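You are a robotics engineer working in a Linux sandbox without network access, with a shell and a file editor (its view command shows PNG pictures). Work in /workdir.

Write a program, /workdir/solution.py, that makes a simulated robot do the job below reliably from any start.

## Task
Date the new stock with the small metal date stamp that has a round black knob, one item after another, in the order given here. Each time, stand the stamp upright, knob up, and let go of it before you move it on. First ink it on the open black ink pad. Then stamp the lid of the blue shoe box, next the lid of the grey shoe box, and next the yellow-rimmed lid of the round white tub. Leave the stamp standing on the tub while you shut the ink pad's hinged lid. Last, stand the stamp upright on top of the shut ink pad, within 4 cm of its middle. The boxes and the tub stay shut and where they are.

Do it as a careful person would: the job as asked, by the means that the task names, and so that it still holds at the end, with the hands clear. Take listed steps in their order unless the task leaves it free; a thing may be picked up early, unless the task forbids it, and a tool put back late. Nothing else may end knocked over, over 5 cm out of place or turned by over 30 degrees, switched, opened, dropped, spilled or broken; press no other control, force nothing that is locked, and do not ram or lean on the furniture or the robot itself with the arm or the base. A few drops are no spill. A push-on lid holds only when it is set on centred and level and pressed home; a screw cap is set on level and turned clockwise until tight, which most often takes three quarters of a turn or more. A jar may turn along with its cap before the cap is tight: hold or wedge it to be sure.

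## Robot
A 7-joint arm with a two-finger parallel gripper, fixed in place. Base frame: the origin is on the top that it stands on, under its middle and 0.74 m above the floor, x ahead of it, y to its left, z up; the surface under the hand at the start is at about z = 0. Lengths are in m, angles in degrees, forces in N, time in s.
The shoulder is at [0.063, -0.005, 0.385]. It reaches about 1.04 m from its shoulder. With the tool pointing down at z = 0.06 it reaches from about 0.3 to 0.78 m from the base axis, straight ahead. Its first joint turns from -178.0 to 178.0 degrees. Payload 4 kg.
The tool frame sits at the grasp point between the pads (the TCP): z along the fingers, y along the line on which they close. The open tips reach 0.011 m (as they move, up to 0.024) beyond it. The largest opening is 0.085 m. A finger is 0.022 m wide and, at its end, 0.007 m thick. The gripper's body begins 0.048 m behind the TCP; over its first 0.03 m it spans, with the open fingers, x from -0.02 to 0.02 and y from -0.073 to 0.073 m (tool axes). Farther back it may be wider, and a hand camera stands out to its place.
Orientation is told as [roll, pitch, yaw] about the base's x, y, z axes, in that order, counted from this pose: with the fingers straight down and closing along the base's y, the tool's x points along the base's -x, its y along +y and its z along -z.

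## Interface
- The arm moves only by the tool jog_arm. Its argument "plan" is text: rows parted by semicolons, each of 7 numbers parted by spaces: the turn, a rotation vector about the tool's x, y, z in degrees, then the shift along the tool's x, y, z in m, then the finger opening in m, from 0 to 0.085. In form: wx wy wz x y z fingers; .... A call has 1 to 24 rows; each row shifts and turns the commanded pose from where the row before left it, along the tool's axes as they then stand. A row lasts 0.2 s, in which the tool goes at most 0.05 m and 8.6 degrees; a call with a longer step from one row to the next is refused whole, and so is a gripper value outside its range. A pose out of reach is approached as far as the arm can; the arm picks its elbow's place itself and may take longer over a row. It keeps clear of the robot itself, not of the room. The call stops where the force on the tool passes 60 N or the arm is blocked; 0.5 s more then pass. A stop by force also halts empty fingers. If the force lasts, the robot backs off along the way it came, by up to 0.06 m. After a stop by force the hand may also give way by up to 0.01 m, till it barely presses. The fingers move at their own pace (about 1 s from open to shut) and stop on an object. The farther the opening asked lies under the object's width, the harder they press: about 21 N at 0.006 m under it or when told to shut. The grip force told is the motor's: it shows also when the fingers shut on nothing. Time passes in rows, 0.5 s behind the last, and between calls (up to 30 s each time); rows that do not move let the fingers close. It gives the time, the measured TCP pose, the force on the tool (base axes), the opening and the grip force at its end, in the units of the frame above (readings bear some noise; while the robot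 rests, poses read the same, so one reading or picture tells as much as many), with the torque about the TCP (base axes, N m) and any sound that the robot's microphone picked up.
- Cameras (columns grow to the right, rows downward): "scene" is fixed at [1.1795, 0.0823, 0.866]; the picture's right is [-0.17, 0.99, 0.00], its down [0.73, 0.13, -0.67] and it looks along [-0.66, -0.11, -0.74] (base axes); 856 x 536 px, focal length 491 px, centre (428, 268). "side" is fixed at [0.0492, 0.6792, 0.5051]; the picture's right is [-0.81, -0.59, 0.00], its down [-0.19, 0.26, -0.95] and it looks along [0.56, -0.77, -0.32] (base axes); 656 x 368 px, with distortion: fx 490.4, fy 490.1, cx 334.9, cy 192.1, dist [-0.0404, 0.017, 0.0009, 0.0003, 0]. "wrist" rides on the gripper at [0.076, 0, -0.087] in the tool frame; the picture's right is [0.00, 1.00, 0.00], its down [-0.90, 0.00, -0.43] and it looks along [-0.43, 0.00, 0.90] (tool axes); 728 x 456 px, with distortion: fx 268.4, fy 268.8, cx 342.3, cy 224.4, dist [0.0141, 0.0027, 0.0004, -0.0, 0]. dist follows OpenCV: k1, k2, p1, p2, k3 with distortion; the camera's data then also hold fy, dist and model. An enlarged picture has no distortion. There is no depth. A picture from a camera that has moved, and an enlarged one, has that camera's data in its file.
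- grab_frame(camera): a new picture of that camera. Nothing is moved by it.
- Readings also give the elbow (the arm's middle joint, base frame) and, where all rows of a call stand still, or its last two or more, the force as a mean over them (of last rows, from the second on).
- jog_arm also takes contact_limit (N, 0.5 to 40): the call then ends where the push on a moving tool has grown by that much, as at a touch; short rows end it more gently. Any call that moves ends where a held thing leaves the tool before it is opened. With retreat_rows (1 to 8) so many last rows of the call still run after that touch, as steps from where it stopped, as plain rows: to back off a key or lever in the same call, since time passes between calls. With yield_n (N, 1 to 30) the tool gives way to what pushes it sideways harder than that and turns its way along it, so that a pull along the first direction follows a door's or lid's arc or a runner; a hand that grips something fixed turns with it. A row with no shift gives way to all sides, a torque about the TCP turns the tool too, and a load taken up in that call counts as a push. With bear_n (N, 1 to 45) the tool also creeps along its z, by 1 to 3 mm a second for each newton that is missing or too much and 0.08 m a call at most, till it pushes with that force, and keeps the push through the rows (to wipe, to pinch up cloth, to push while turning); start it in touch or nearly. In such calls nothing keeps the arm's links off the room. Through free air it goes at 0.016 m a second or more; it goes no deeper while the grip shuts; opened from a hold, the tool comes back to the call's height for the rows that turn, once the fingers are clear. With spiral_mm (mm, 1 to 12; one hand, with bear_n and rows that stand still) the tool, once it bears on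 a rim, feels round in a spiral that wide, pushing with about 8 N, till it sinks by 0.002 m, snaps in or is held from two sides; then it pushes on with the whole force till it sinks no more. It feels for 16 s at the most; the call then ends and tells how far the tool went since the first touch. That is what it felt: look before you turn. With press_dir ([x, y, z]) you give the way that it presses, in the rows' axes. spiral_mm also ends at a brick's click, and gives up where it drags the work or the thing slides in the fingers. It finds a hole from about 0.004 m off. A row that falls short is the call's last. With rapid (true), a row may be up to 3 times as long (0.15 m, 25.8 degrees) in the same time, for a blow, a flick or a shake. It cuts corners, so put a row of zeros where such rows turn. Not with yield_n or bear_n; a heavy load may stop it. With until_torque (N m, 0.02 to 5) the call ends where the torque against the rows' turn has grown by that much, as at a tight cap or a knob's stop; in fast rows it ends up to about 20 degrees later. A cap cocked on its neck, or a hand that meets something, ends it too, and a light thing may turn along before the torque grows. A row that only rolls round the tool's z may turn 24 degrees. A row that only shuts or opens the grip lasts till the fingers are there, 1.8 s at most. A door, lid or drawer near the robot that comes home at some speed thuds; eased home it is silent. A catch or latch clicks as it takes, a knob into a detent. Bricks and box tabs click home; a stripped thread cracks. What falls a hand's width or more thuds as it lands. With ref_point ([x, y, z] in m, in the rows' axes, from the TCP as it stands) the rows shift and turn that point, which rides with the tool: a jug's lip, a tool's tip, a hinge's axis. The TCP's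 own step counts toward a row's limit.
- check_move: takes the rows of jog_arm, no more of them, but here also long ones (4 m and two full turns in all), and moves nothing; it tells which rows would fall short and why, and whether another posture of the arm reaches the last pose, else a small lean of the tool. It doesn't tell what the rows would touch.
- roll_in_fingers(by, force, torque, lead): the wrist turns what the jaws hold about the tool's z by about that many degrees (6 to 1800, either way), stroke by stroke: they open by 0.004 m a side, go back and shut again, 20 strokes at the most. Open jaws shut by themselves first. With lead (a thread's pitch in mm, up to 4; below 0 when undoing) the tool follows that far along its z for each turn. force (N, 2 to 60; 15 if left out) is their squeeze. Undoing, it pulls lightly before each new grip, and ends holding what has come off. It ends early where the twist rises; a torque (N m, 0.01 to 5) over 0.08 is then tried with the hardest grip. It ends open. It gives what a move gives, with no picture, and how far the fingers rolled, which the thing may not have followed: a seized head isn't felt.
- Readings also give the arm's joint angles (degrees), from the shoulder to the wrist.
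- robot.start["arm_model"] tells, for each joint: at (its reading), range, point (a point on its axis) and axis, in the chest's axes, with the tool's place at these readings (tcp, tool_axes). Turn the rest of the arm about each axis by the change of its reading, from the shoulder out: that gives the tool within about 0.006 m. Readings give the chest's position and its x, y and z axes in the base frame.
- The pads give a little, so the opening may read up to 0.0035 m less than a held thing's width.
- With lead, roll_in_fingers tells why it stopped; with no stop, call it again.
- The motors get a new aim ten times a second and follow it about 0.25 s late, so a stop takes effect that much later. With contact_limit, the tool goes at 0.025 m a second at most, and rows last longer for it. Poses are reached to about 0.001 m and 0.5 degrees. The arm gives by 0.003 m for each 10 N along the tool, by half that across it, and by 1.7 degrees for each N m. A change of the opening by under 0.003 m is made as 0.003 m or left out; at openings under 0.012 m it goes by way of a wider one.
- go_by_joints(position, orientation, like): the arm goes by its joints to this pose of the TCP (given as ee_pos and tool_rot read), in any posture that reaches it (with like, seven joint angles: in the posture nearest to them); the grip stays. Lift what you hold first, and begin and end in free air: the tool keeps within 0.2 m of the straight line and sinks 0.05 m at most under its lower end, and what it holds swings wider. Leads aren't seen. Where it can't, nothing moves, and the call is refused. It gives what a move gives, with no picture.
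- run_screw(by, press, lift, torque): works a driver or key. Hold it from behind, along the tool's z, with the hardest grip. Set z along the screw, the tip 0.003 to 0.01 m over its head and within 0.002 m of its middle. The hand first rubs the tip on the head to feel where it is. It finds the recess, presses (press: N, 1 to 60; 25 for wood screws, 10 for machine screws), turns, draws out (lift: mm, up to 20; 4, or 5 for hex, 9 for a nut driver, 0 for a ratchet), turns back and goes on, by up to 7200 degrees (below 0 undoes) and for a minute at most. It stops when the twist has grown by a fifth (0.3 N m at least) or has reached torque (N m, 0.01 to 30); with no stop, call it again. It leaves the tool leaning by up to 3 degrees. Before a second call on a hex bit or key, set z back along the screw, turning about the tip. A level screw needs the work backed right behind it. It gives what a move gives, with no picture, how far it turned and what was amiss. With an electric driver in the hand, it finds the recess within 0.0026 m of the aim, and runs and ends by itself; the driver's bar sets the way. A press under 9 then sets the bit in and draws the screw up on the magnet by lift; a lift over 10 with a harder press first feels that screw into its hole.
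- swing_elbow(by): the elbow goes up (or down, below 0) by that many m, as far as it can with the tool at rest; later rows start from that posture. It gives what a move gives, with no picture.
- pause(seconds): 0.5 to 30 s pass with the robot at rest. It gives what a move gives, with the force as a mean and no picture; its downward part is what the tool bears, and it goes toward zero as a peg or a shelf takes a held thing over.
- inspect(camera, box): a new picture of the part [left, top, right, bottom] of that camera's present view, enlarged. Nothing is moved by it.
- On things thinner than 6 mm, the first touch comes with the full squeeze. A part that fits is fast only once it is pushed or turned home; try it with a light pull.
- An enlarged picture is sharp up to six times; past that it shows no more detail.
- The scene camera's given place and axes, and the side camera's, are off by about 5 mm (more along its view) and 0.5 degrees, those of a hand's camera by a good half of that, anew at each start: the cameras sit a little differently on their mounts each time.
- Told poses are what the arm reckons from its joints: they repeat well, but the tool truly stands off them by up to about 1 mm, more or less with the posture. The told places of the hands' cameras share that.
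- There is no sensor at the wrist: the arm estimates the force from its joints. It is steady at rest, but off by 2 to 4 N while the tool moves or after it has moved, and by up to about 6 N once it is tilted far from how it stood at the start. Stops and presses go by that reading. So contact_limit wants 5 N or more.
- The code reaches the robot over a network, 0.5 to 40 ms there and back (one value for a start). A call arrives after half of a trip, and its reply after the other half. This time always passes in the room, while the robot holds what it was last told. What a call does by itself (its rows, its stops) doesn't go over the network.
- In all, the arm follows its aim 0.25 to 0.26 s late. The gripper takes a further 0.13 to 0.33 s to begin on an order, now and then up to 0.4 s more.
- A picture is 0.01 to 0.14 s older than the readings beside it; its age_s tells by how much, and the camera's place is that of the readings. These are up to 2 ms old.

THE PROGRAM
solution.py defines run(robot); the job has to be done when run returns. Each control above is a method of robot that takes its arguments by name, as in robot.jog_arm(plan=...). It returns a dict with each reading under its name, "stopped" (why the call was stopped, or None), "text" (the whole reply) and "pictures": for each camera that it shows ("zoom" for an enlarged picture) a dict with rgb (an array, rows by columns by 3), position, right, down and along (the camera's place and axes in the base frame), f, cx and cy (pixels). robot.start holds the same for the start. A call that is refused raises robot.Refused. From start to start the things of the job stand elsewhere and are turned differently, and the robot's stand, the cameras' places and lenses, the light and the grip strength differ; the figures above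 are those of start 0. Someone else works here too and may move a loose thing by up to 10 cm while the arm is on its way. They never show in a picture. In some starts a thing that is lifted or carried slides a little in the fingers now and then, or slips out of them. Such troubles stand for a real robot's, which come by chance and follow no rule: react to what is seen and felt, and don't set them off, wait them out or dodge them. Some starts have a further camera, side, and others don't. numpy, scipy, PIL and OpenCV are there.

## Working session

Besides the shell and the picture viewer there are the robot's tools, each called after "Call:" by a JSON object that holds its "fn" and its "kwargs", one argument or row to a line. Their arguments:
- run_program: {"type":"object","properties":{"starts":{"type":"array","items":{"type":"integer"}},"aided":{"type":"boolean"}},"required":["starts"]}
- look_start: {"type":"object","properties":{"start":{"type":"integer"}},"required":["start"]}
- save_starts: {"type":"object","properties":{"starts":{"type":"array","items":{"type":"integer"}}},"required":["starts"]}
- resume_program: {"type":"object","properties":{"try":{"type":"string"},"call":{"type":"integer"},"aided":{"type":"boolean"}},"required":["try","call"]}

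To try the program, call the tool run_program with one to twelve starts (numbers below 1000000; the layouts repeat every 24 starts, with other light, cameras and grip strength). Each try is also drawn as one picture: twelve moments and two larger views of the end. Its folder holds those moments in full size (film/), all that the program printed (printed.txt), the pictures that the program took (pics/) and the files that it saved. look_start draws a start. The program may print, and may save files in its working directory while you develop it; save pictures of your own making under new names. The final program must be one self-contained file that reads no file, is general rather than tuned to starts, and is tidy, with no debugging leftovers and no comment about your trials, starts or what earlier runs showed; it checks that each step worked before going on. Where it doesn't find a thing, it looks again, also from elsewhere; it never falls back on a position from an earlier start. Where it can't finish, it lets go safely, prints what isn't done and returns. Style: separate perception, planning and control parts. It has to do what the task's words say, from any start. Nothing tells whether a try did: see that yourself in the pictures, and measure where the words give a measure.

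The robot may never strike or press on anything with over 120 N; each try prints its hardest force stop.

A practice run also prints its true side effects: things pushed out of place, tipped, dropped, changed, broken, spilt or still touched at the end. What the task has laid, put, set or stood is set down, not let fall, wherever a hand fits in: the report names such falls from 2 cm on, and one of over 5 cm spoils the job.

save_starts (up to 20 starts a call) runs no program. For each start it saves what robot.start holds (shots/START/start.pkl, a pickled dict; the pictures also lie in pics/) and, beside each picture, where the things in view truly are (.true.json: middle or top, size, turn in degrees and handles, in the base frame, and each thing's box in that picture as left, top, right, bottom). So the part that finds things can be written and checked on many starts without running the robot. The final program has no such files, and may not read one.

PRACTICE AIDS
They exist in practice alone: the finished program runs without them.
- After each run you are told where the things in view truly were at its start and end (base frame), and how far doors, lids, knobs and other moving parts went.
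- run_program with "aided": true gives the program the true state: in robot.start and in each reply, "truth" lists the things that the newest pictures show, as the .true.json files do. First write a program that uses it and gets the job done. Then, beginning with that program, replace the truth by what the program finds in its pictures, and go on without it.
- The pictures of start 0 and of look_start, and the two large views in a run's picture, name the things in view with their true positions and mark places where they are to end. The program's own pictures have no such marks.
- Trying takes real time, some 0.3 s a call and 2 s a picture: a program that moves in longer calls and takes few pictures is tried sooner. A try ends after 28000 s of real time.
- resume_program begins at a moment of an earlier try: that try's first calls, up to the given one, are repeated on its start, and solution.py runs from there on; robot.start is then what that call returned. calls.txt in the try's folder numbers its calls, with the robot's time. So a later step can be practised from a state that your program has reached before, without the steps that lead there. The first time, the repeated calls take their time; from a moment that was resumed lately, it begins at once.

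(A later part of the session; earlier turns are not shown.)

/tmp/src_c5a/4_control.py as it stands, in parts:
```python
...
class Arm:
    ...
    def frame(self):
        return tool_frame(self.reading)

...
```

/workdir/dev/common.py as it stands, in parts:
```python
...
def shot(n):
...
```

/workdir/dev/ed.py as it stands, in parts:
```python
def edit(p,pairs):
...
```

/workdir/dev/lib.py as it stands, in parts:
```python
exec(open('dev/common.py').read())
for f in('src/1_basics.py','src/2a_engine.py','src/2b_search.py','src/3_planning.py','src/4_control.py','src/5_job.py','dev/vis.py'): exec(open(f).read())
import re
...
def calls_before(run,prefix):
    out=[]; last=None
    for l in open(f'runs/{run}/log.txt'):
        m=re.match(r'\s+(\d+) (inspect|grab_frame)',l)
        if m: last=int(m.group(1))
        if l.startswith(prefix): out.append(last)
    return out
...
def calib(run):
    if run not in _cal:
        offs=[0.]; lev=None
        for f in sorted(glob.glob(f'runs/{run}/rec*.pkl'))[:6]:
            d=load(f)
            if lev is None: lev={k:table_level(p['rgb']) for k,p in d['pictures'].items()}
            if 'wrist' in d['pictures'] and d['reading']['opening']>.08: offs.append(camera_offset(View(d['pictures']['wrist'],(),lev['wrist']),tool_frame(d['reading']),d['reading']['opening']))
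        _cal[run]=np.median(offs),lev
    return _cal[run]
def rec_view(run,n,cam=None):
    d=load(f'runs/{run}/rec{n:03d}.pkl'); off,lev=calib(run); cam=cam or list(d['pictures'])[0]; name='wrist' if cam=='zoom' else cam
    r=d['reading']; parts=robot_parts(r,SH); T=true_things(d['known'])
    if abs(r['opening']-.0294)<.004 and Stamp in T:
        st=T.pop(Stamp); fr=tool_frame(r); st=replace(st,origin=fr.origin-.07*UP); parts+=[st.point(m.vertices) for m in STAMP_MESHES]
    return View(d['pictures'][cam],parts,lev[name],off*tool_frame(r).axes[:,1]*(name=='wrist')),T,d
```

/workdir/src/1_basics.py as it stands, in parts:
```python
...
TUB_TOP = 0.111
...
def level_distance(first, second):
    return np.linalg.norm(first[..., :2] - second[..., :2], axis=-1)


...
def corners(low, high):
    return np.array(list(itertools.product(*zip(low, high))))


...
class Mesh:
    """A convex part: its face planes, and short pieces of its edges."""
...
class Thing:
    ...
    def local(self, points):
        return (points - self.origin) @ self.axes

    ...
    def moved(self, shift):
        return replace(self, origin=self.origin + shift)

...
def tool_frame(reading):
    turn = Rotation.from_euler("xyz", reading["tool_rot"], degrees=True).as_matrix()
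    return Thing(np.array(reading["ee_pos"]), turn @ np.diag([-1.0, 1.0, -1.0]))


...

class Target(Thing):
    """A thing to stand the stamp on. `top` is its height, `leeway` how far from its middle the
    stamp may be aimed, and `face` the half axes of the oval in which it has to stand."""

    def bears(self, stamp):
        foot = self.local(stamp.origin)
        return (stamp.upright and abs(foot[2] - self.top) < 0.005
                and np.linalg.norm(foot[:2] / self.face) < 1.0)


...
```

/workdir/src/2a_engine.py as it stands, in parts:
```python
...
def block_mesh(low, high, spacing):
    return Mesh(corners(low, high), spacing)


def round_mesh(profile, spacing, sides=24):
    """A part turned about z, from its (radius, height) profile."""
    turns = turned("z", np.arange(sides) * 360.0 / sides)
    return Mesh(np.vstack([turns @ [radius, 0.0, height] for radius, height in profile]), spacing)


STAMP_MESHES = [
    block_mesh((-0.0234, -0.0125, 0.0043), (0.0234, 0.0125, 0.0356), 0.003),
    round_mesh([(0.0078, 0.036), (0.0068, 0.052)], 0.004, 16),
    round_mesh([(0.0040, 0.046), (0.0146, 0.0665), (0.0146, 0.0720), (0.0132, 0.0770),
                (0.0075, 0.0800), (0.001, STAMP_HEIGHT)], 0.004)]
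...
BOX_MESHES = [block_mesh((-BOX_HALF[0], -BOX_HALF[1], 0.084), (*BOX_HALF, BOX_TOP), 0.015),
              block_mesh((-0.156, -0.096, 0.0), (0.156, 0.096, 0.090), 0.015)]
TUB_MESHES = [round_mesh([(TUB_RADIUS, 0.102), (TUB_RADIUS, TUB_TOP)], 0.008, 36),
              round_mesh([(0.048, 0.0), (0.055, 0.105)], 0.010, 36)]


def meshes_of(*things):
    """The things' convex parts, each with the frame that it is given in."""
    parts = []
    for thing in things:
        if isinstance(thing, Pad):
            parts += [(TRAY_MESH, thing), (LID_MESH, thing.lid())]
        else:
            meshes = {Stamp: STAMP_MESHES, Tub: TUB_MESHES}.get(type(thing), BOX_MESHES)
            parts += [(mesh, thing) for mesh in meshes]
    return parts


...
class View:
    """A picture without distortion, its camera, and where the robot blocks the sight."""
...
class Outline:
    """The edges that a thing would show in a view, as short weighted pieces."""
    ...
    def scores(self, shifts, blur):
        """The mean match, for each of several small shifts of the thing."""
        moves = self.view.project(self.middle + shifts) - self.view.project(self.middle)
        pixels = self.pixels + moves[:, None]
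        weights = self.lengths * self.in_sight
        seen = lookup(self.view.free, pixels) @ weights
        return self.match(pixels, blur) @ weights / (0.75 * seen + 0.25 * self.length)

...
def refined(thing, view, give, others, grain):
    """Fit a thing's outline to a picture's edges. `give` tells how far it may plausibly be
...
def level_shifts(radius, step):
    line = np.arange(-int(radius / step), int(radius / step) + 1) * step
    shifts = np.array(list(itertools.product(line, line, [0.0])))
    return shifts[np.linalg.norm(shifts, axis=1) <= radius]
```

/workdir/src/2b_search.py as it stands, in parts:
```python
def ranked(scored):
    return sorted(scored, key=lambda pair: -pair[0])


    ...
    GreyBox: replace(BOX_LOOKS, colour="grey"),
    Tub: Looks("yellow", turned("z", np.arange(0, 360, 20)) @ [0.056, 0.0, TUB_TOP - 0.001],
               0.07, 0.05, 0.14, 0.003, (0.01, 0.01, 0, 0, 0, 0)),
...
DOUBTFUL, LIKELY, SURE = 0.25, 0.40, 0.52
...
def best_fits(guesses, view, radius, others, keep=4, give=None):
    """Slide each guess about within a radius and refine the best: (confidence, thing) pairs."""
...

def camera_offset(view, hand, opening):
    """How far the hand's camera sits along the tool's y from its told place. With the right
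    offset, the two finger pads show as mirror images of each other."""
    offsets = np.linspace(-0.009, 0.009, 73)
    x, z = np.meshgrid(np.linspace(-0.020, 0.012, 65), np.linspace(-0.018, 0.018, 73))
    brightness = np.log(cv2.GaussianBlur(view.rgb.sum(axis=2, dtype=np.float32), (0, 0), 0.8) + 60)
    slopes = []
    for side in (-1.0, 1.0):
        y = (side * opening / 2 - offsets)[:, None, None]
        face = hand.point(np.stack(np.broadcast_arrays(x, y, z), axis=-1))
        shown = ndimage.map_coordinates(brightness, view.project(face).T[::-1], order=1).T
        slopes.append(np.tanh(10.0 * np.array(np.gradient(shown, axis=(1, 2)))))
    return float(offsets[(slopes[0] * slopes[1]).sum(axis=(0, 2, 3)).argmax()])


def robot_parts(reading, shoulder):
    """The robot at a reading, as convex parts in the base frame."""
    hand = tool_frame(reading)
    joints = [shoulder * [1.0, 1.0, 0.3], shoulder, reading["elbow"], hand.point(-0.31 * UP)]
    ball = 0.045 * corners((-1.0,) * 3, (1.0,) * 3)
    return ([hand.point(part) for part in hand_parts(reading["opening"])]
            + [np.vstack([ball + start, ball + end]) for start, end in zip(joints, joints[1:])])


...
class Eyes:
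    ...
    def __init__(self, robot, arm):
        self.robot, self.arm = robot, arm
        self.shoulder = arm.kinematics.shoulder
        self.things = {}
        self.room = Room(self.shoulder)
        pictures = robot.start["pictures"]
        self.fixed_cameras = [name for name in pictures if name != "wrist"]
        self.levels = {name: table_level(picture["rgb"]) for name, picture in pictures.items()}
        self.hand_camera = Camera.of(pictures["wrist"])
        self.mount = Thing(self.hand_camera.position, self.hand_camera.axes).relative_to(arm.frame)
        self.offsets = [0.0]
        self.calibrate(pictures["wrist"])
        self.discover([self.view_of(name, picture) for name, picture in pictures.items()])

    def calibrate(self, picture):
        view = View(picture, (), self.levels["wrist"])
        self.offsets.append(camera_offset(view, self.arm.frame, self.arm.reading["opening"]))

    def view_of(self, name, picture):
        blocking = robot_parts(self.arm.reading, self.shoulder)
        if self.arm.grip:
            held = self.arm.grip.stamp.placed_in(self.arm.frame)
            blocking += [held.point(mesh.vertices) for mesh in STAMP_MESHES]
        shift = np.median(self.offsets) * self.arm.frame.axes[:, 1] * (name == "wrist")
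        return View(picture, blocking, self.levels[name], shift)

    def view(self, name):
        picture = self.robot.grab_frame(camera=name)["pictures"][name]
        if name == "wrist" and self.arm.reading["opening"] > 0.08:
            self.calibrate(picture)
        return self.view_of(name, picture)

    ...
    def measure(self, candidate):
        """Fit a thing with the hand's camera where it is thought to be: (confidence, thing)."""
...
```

View /workdir/dev/s.png

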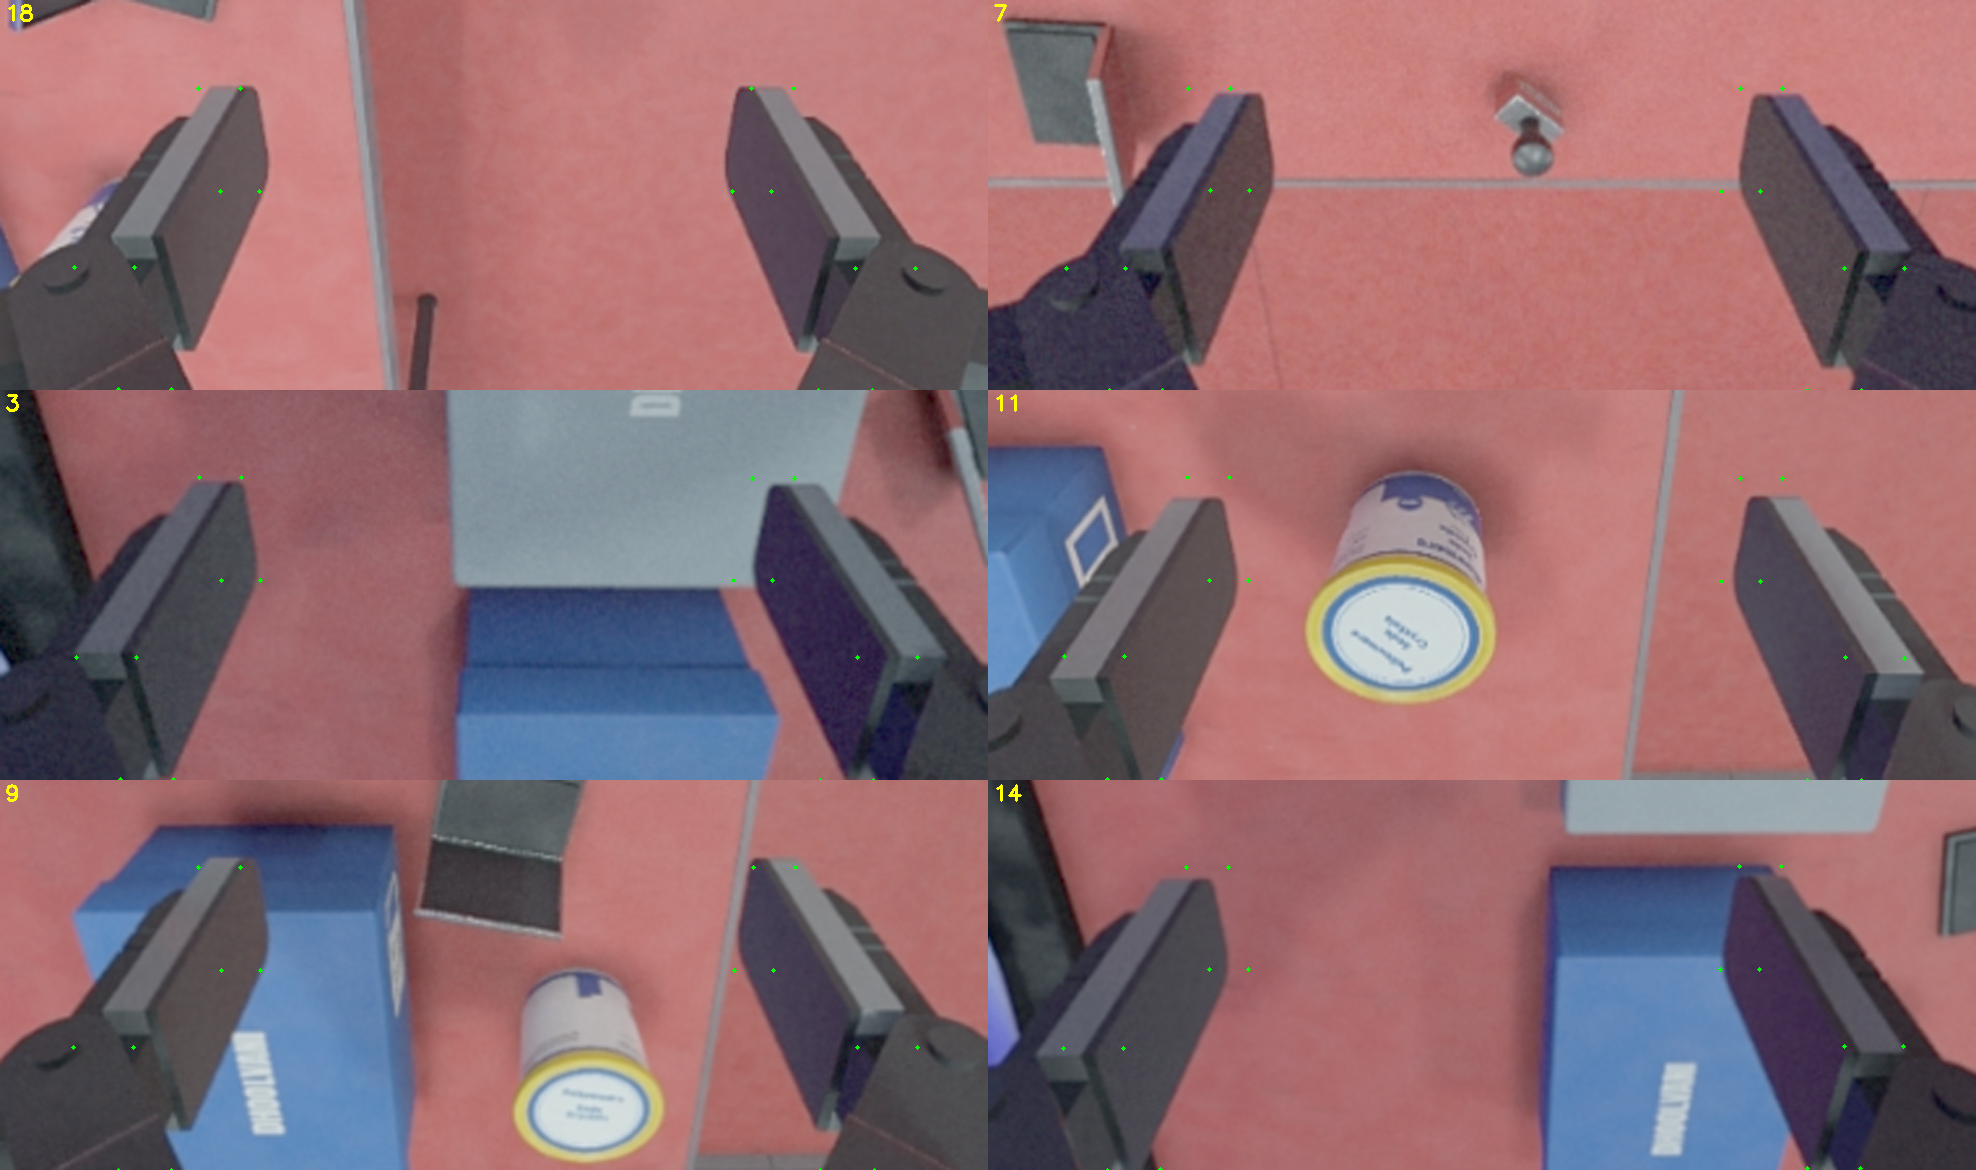

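```bash
cd /workdir; cat > dev/fingerfit.py <<'EOF'
exec(open('dev/lib.py').read())
TRUE={18:[-0.3,-0.9,-9.,-.4,-.14],10:[.3,-.8,-3.3,.09,-.06],11:[-.7,-1.4,2.8,-.49,.29],19:[.4,-1.4,-1.7,-.18,-.04],12:[.4,-1.1,-3.4,.37,-.11],2:[.2,2.5,-2.8,-.33,-.27],13:[.4,1.4,.1,.21,-.19],15:[-.6,-2,-3.2,0,.07],7:[.4,.1,-5.5,.1,-.34],14:[0,-1.6,1.4,-.59,.07],9:[.5,3.6,-3.7,.17,-.37],6:[-.8,1.9,.7,.2,-.03],3:[.3,4.9,1.9,.24,-.13],0:[.7,1.5,-.7,.25,-.25],17:[.7,1.7,-.5,0,0],4:[-2.7,2.5,-1.9,.33,.64]}
class Fingers(Thing): pass
_m=meshes_of
def meshes_of(*things):
    if len(things)==1 and isinstance(things[0],Fingers): return [(m,things[0]) for m in FM]
    return _m(*things)
def fit(view,hand):
    ax=view.camera.axes; shifts=level_shifts(.010,.0008)@ax.T; best=[]
    for d in np.arange(-.015,.0151,.0015):
        f=Fingers(hand.origin+d*ax[:,2],hand.axes)
        sc=Outline(view,meshes_of(f)).scores(shifts,.0006); best.append((sc.max(),f.moved(shifts[sc.argmax()])))
    sc,f=ranked(best)[0]
    f=refined(f,view,(.002,.002,.002,0,0,0),(),.0006)
    return Outline(view,meshes_of(f)).scores(np.zeros((1,3)),.0004)[0],(hand.origin-f.origin)@ax
if __name__=='__main__':
  V={}
  for n in range(20):
    s,k=shot(n); V[n]=View(s['pictures']['wrist'],(),150),tool_frame(s)
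  for (w,th,tip,L) in ((.011,.0075,.011,.0375),(.011,.008,.011,.036),(.011,.0085,.011,.0345),(.0105,.008,.011,.0355)):
    FM=[Mesh(corners((-w,s*.0425,tip-L),(w,s*(.0425+th),tip)),.003) for s in(-1,1)]
    res=[];scs=[]
    for n,(v,hand) in V.items():
        sc,o=fit(v,hand); scs.append(sc)
        if n in TRUE:
            t=np.array(TRUE[n]); y=camera_offset(v,hand,.0851)*1000
            eq=t[:3]+[y+110*np.radians(t[4]),-110*np.radians(t[3]),0]
            res.append(o*1000-eq)
    res=np.array(res); print(w,th,tip,L,'score',np.round([np.mean(scs),np.min(scs)],2),'bias',res.mean(0),'sd',res.std(0),'max',np.abs(res-res.mean(0)).max(0))
  print(res)
EOF
OMP_NUM_THREADS=1 python dev/fingerfit.py
```

```text
0.011 0.0075 0.011 0.0375 score [0.5  0.42] bias [ 0.156 -0.263  1.369] sd [0.517 0.956 1.031] max [1.4   2.653 3.121]
0.011 0.008 0.011 0.036 score [0.48 0.42] bias [ 0.083 -0.766  2.948] sd [0.609 1.188 1.556] max [1.477 3.079 3.261]
0.011 0.0085 0.011 0.0345 score [0.48 0.44] bias [ 0.125 -0.527  4.939] sd [0.532 1.079 1.018] max [1.37  3.289 2.337]
0.0105 0.008 0.011 0.0355 score [0.5  0.44] bias [ 0.168 -1.227  2.732] sd [0.519 0.946 0.709] max [1.354 2.618 1.321]
[[-0.075 -2.267  2.281]
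 [ 0.405 -1.208  1.411]
 [-0.038 -3.845  3.212]
 [ 1.522 -0.198  3.2  ]
 [ 0.809 -1.465  2.416]
 [ 0.162 -0.467  2.837]
 [ 0.134 -1.294  1.417]
 [-0.194 -1.628  2.837]
 [ 0.075 -1.265  2.102]
 [-0.087 -0.837  4.04 ]
 [-0.033 -1.487  3.25 ]
 [-0.022  0.111  3.25 ]
 [ 0.479 -1.259  2.249]
 [-0.766 -0.642  3.52 ]
 [ 0.724  0.062  3.217]
 [-0.415 -1.949  2.469]]
```

```bash
cd /workdir; cat > /tmp/d.py <<'EOF'
__name__='x'
exec(open('dev/fingerfit.py').read())
V={}
for n in range(20):
    s,k=shot(n); V[n]=View(s['pictures']['wrist'],(),150),tool_frame(s)
def ev(p,show=False):
    global FM
    w,th,tip,L=p
    FM=[Mesh(corners((-w,s*.0425,tip-L),(w,s*(.0425+th),tip)),.003) for s in(-1,1)]
    res=[];scs=[];os_=[]
    for n,(v,hand) in V.items():
        sc,o=fit(v,hand); scs.append(sc); os_.append(o*1000)
        if n in TRUE:
            t=np.array(TRUE[n]); y=camera_offset(v,hand,.0851)*1000 if show else 0
            res.append(o*1000-(t[:3]+[y+110*np.radians(t[4]),-110*np.radians(t[3]),0]))
    res=np.array(res); print(np.array(p)*1000,'score',np.round([np.mean(scs),np.min(scs)],3),'mean',np.mean(os_,0),'bias',res.mean(0),'sd',res.std(0),flush=True); return np.mean(scs)
p=np.array([.011,.007,.011,.0375]); b=ev(p)
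for it in range(2):
  for i,st in ((1,.0005),(3,.001),(0,.0005)):
    for sg in(-1,1):
        while True:
            q=p.copy(); q[i]+=sg*st; c=ev(q)
            if c>b+.001: p,b=q,c
            else: break
ev(p,True)
EOF
OMP_NUM_THREADS=1 python /tmp/d.py
```

```text
[11.   7.  11.  37.5] score [0.545 0.466] mean [ 0.213  0.608 -0.199] bias [ 0.122 -0.1    1.172] sd [1.355 0.911 0.817]
[11.   6.5 11.  37.5] score [0.565 0.517] mean [0.208 0.971 0.151] bias [0.118 0.275 1.509] sd [1.352 0.942 0.878]
[11.   6.  11.  37.5] score [0.582 0.541] mean [0.233 1.38  0.634] bias [0.151 0.691 1.976] sd [1.377 0.953 0.933]
[11.   5.5 11.  37.5] score [0.589 0.55 ] mean [0.226 1.605 1.095] bias [0.145 0.912 2.408] sd [1.356 0.952 1.008]
[11.   5.  11.  37.5] score [0.575 0.509] mean [0.223 1.685 1.781] bias [0.136 0.998 3.06 ] sd [1.357 0.993 1.101]
[11.   6.  11.  37.5] score [0.582 0.541] mean [0.233 1.38  0.634] bias [0.151 0.691 1.976] sd [1.377 0.953 0.933]
[11.   5.5 11.  36.5] score [0.588 0.55 ] mean [0.228 1.236 1.874] bias [0.146 0.552 3.188] sd [1.363 0.985 1.005]
[11.   5.5 11.  38.5] score [0.585 0.541] mean [0.226 1.985 0.337] bias [0.147 1.292 1.627] sd [1.352 0.955 0.996]
[10.5  5.5 11.  37.5] score [0.555 0.525] mean [0.24 1.87 1.35] bias [0.158 1.191 2.607] sd [1.353 0.971 1.088]
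[11.5  5.5 11.  37.5] score [0.589 0.525] mean [0.228 1.379 0.893] bias [0.145 0.698 2.204] sd [1.36  0.987 1.036]
[11.   5.  11.  37.5] score [0.575 0.509] mean [0.223 1.685 1.781] bias [0.136 0.998 3.06 ] sd [1.357 0.993 1.101]
[11.   6.  11.  37.5] score [0.582 0.541] mean [0.233 1.38  0.634] bias [0.151 0.691 1.976] sd [1.377 0.953 0.933]
[11.   5.5 11.  36.5] score [0.588 0.55 ] mean [0.228 1.236 1.874] bias [0.146 0.552 3.188] sd [1.363 0.985 1.005]
[11.   5.5 11.  38.5] score [0.585 0.541] mean [0.226 1.985 0.337] bias [0.147 1.292 1.627] sd [1.352 0.955 0.996]
[10.5  5.5 11.  37.5] score [0.555 0.525] mean [0.24 1.87 1.35] bias [0.158 1.191 2.607] sd [1.353 0.971 1.088]
[11.5  5.5 11.  37.5] score [0.589 0.525] mean [0.228 1.379 0.893] bias [0.145 0.698 2.204] sd [1.36  0.987 1.036]
[11.   5.5 11.  37.5] score [0.589 0.55 ] mean [0.226 1.605 1.095] bias [0.177 0.912 2.408] sd [0.504 0.952 1.008]
```

```bash
cd /workdir; cat > /tmp/e1.py <<'EOF'
exec(open('/workdir/dev/ed.py').read())
edit('1_basics.py',[
('''class Target(Thing):
''','''class Fingers(Thing):
    """The pads of the wide open fingers, in the tool frame."""


class Target(Thing):
'''),
])
edit('2a_engine.py',[
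('''              round_mesh([(0.048, 0.0), (0.055, 0.105)], 0.010, 36)]
''','''              round_mesh([(0.048, 0.0), (0.055, 0.105)], 0.010, 36)]
FINGER_MESHES = [block_mesh((-0.011, side * 0.0425, -0.0265), (0.011, side * 0.0495, 0.011), 0.003)
                 for side in (-1, 1)]
MESHES = {Stamp: STAMP_MESHES, BlueBox: BOX_MESHES, GreyBox: BOX_MESHES, Tub: TUB_MESHES,
          Fingers: FINGER_MESHES}
'''),
('''            meshes = {Stamp: STAMP_MESHES, Tub: TUB_MESHES}.get(type(thing), BOX_MESHES)
            parts += [(mesh, thing) for mesh in meshes]
''','''            parts += [(mesh, thing) for mesh in MESHES[type(thing)]]
'''),
])
edit('2b_search.py',[
('[0.056, 0.0, TUB_TOP - 0.001]','[0.0545, 0.0, TUB_TOP - 0.001]'),
(('def camera_offset','def robot_parts'),'''def camera_offset(view, hand):
    """How far the hand's camera sits from its told place, going by where it shows the fingers:
    (confidence, offset in the tool frame)."""
    axes, placed = view.camera.axes, []
    shifts = level_shifts(0.010, 0.0008) @ axes.T
    for depth in np.linspace(-0.015, 0.015, 21):
        fingers = Fingers(hand.origin + depth * axes[:, 2], hand.axes)
        scores = Outline(view, meshes_of(fingers)).scores(shifts, 0.0006)
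        placed.append((scores.max(), fingers.moved(shifts[scores.argmax()])))
    score, fingers = ranked(placed)[0]
    return score, -hand.local(refined(fingers, view, (0.002,) * 3 + (0,) * 3, (), 0.0006).origin)


'''),
('''        self.offsets = [0.0]
''','''        self.offsets = [(DOUBTFUL, np.zeros(3))]
'''),
('''        view = View(picture, (), self.levels["wrist"])
        self.offsets.append(camera_offset(view, self.arm.frame, self.arm.reading["opening"]))
''','''        if self.arm.reading["opening"] > 0.083:
            view = View(picture, (), self.levels["wrist"])
            self.offsets = ranked([*self.offsets, camera_offset(view, self.arm.frame)])
'''),
('''np.median(self.offsets) * self.arm.frame.axes[:, 1] * (name == "wrist")''','''self.arm.frame.axes @ self.offsets[0][1] if name == "wrist" else 0.0'''),
('''        if name == "wrist" and self.arm.reading["opening"] > 0.08:
''','''        if name == "wrist":
'''),
])
s=open('/workdir/dev/lib.py').read()
s=s.replace("offs=[0.]","offs=[(.25,np.zeros(3))]").replace(",tool_frame(d['reading']),d['reading']['opening']))",",tool_frame(d['reading'])))").replace("np.median(offs),lev","ranked(offs)[0][1],lev").replace("off*tool_frame(r).axes[:,1]*(name=='wrist')","tool_frame(r).axes@off*(name=='wrist')")
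open('/workdir/dev/lib.py','w').write(s)
EOF
python /tmp/e1.py
cat > /tmp/d.py <<'EOF'
exec(open('dev/lib.py').read())
for run in sorted(glob.glob('runs/01[0235]_*')):
    run=run[5:]; out=[]
    for kind in (Tub,BlueBox,GreyBox,Pad,Stamp):
      o=[]
      for n in calls_before(run,'<< measure(%s'%kind.__name__)[:4]:
        try: v,T,d=rec_view(run,n)
        except Exception as e: continue
        if kind not in T: continue
        tub=T[kind]; others=meshes_of(*[t for k,t in T.items() if k is not kind])
        sc,t=best_fits([tub],v,.02,others)[0]
        o.append('%.2f/%d'%(sc,1000*level_distance(t.origin,tub.origin)))
      out.append(kind.__name__[0]+' '+' '.join(o))
    print(run,np.round(calib(run)[0]*1000),' | '.join(out),flush=True)
EOF
OMP_NUM_THREADS=1 python /tmp/d.py
```

```text
010_start10 [ 2.  2. -1.] T 0.78/1 | B 0.54/0 | G 0.62/0 | P 0.81/0 0.66/1 0.81/0 0.81/0 | S 0.71/0 0.76/0 0.65/0 0.67/0
010_start11 [-1. -1.  4.] T 0.75/1 | B 0.75/1 | G 0.80/1 | P 0.79/5 0.79/2 0.79/5 0.71/1 | S 0.64/1 0.72/1 0.67/1 0.80/1
010_start12 [ 2.  1. -0.] T 0.31/1 0.31/1 0.74/1 | B 0.76/3 | G 0.79/2 | P 0.84/0 0.82/0 0.82/0 0.75/0 | S 0.67/0 0.65/0 0.72/0 0.71/0
010_start13 [-2.  0.  1.] T 0.72/1 | B 0.76/3 | G 0.78/2 | P 0.75/4 0.82/0 0.77/2 0.77/0 | S 0.73/0 0.73/0 0.72/0 0.68/0
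010_start14 [-2.  1.  3.] T 0.75/1 | B 0.73/1 | G 0.80/0 | P 0.68/5 0.63/0 0.71/5 0.76/0 | S 0.68/0 0.72/0 0.68/0 0.66/1
010_start3 [-3. -2.  2.] T 0.74/0 | B 0.73/1 | G 0.76/2 | P 0.75/6 0.72/2 0.75/6 0.58/2 | S 0.71/2 0.69/2 0.70/2 0.69/1
012_start0 [-1. -0. -0.] T 0.34/0 | B 0.48/6 | G 0.03/0 0.72/3 | P 0.83/0 0.62/0 | S 0.71/0
012_start1 [-2.  5.  1.] T  | B  | G  | P 0.75/0 | S 0.65/0 0.53/0
012_start2 [-3.  1. -4.] T  | B  | G  | P 0.81/0 | S 0.74/0 0.78/0
012_start4 [-1.  1. -3.] T 0.51/3 0.25/2 | B  | G  | P 0.79/1 0.67/2 | S 0.74/0
012_start6 [-2.  0.  1.] T  | B  | G  | P 0.74/1 | S 0.65/1
012_start9 [-2. -0. -4.] T  | B  | G  | P 0.76/1 | S 0.74/1
013_start15 [ 3. -0. -1.] T  | B  | G  | P 0.81/0 | S 0.74/0
013_start17 [-2.  1.  0.] T  | B  | G 0.42/3 | P 0.85/0 0.47/3 0.69/4 0.60/1 | S 0.64/1 0.73/0 0.71/0 0.62/0
013_start18 [ 2.  0. -7.] T 0.25/5 0.27/5 0.78/1 0.73/0 | B  | G  | P 0.73/0 0.64/1 | S 0.70/0 0.73/0
013_start19 [ 2.  0. -0.] T 0.70/0 | B  | G  | P 0.80/3 | S 0.71/0 0.75/0 0.80/0 0.81/0
013_start6 [-2.  0.  1.] T 0.37/1 0.24/0 | B 0.59/3 0.56/6 | G  | P 0.69/1 | S 0.71/0
013_start9 [-2. -0. -4.] T 0.47/4 0.76/2 | B  | G  | P 0.75/1 | S 0.77/0 0.72/0
015_start15 [ 3. -0. -1.] T  | B 0.58/1 0.60/0 | G 0.53/1 | P 0.70/0 0.57/1 | S 0.74/1
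015_start18 [ 2.  1. -7.] T 0.23/5 0.69/2 0.70/2 0.77/1 | B  | G  | P 0.70/0 | S 0.71/0 0.74/0
015_start19 [ 2.  0. -0.] T  | B  | G  | P 0.81/3 | S 0.69/0
015_start2 [-3.  1. -4.] T  | B 0.52/1 | G  | P 0.72/1 0.50/5 0.65/2 0.55/1 | S 0.82/1 0.76/1
015_start7 [ 1. -4. -4.] T  | B  | G  | P 0.81/0 | S 0.79/1 0.75/1
015_start9 [-2. -0. -4.] T  | B  | G  | P 0.77/1 | S 0.77/0
```

```bash
cd /workdir; ls; wc -l src/*; cat dev/build.sh; ls runs | tail -30
```

```text
__pycache__
dev
pics
runs
shots
solution.py
src
start0
  338 src/1_basics.py
  236 src/2a_engine.py
  381 src/2b_search.py
  581 src/3_planning.py
  146 src/4_control.py
  330 src/5_job.py
 2012 total
cd /workdir; cat src/1_basics.py src/2a_engine.py src/2b_search.py src/3_planning.py src/4_control.py src/5_job.py > ${OUT:-solution.py}; for f in "$@"; do cat $f >> ${OUT:-solution.py}; done
009_start5
010_start10
010_start11
010_start12
010_start13
010_start14
010_start3
011_start12
012_start0
012_start1
012_start2
012_start4
012_start6
012_start9
013_start15
013_start17
013_start18
013_start19
013_start6
013_start9
014_start0
014_start3
014_start6
014_start9
015_start15
015_start18
015_start19
015_start2
015_start7
015_start9
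```

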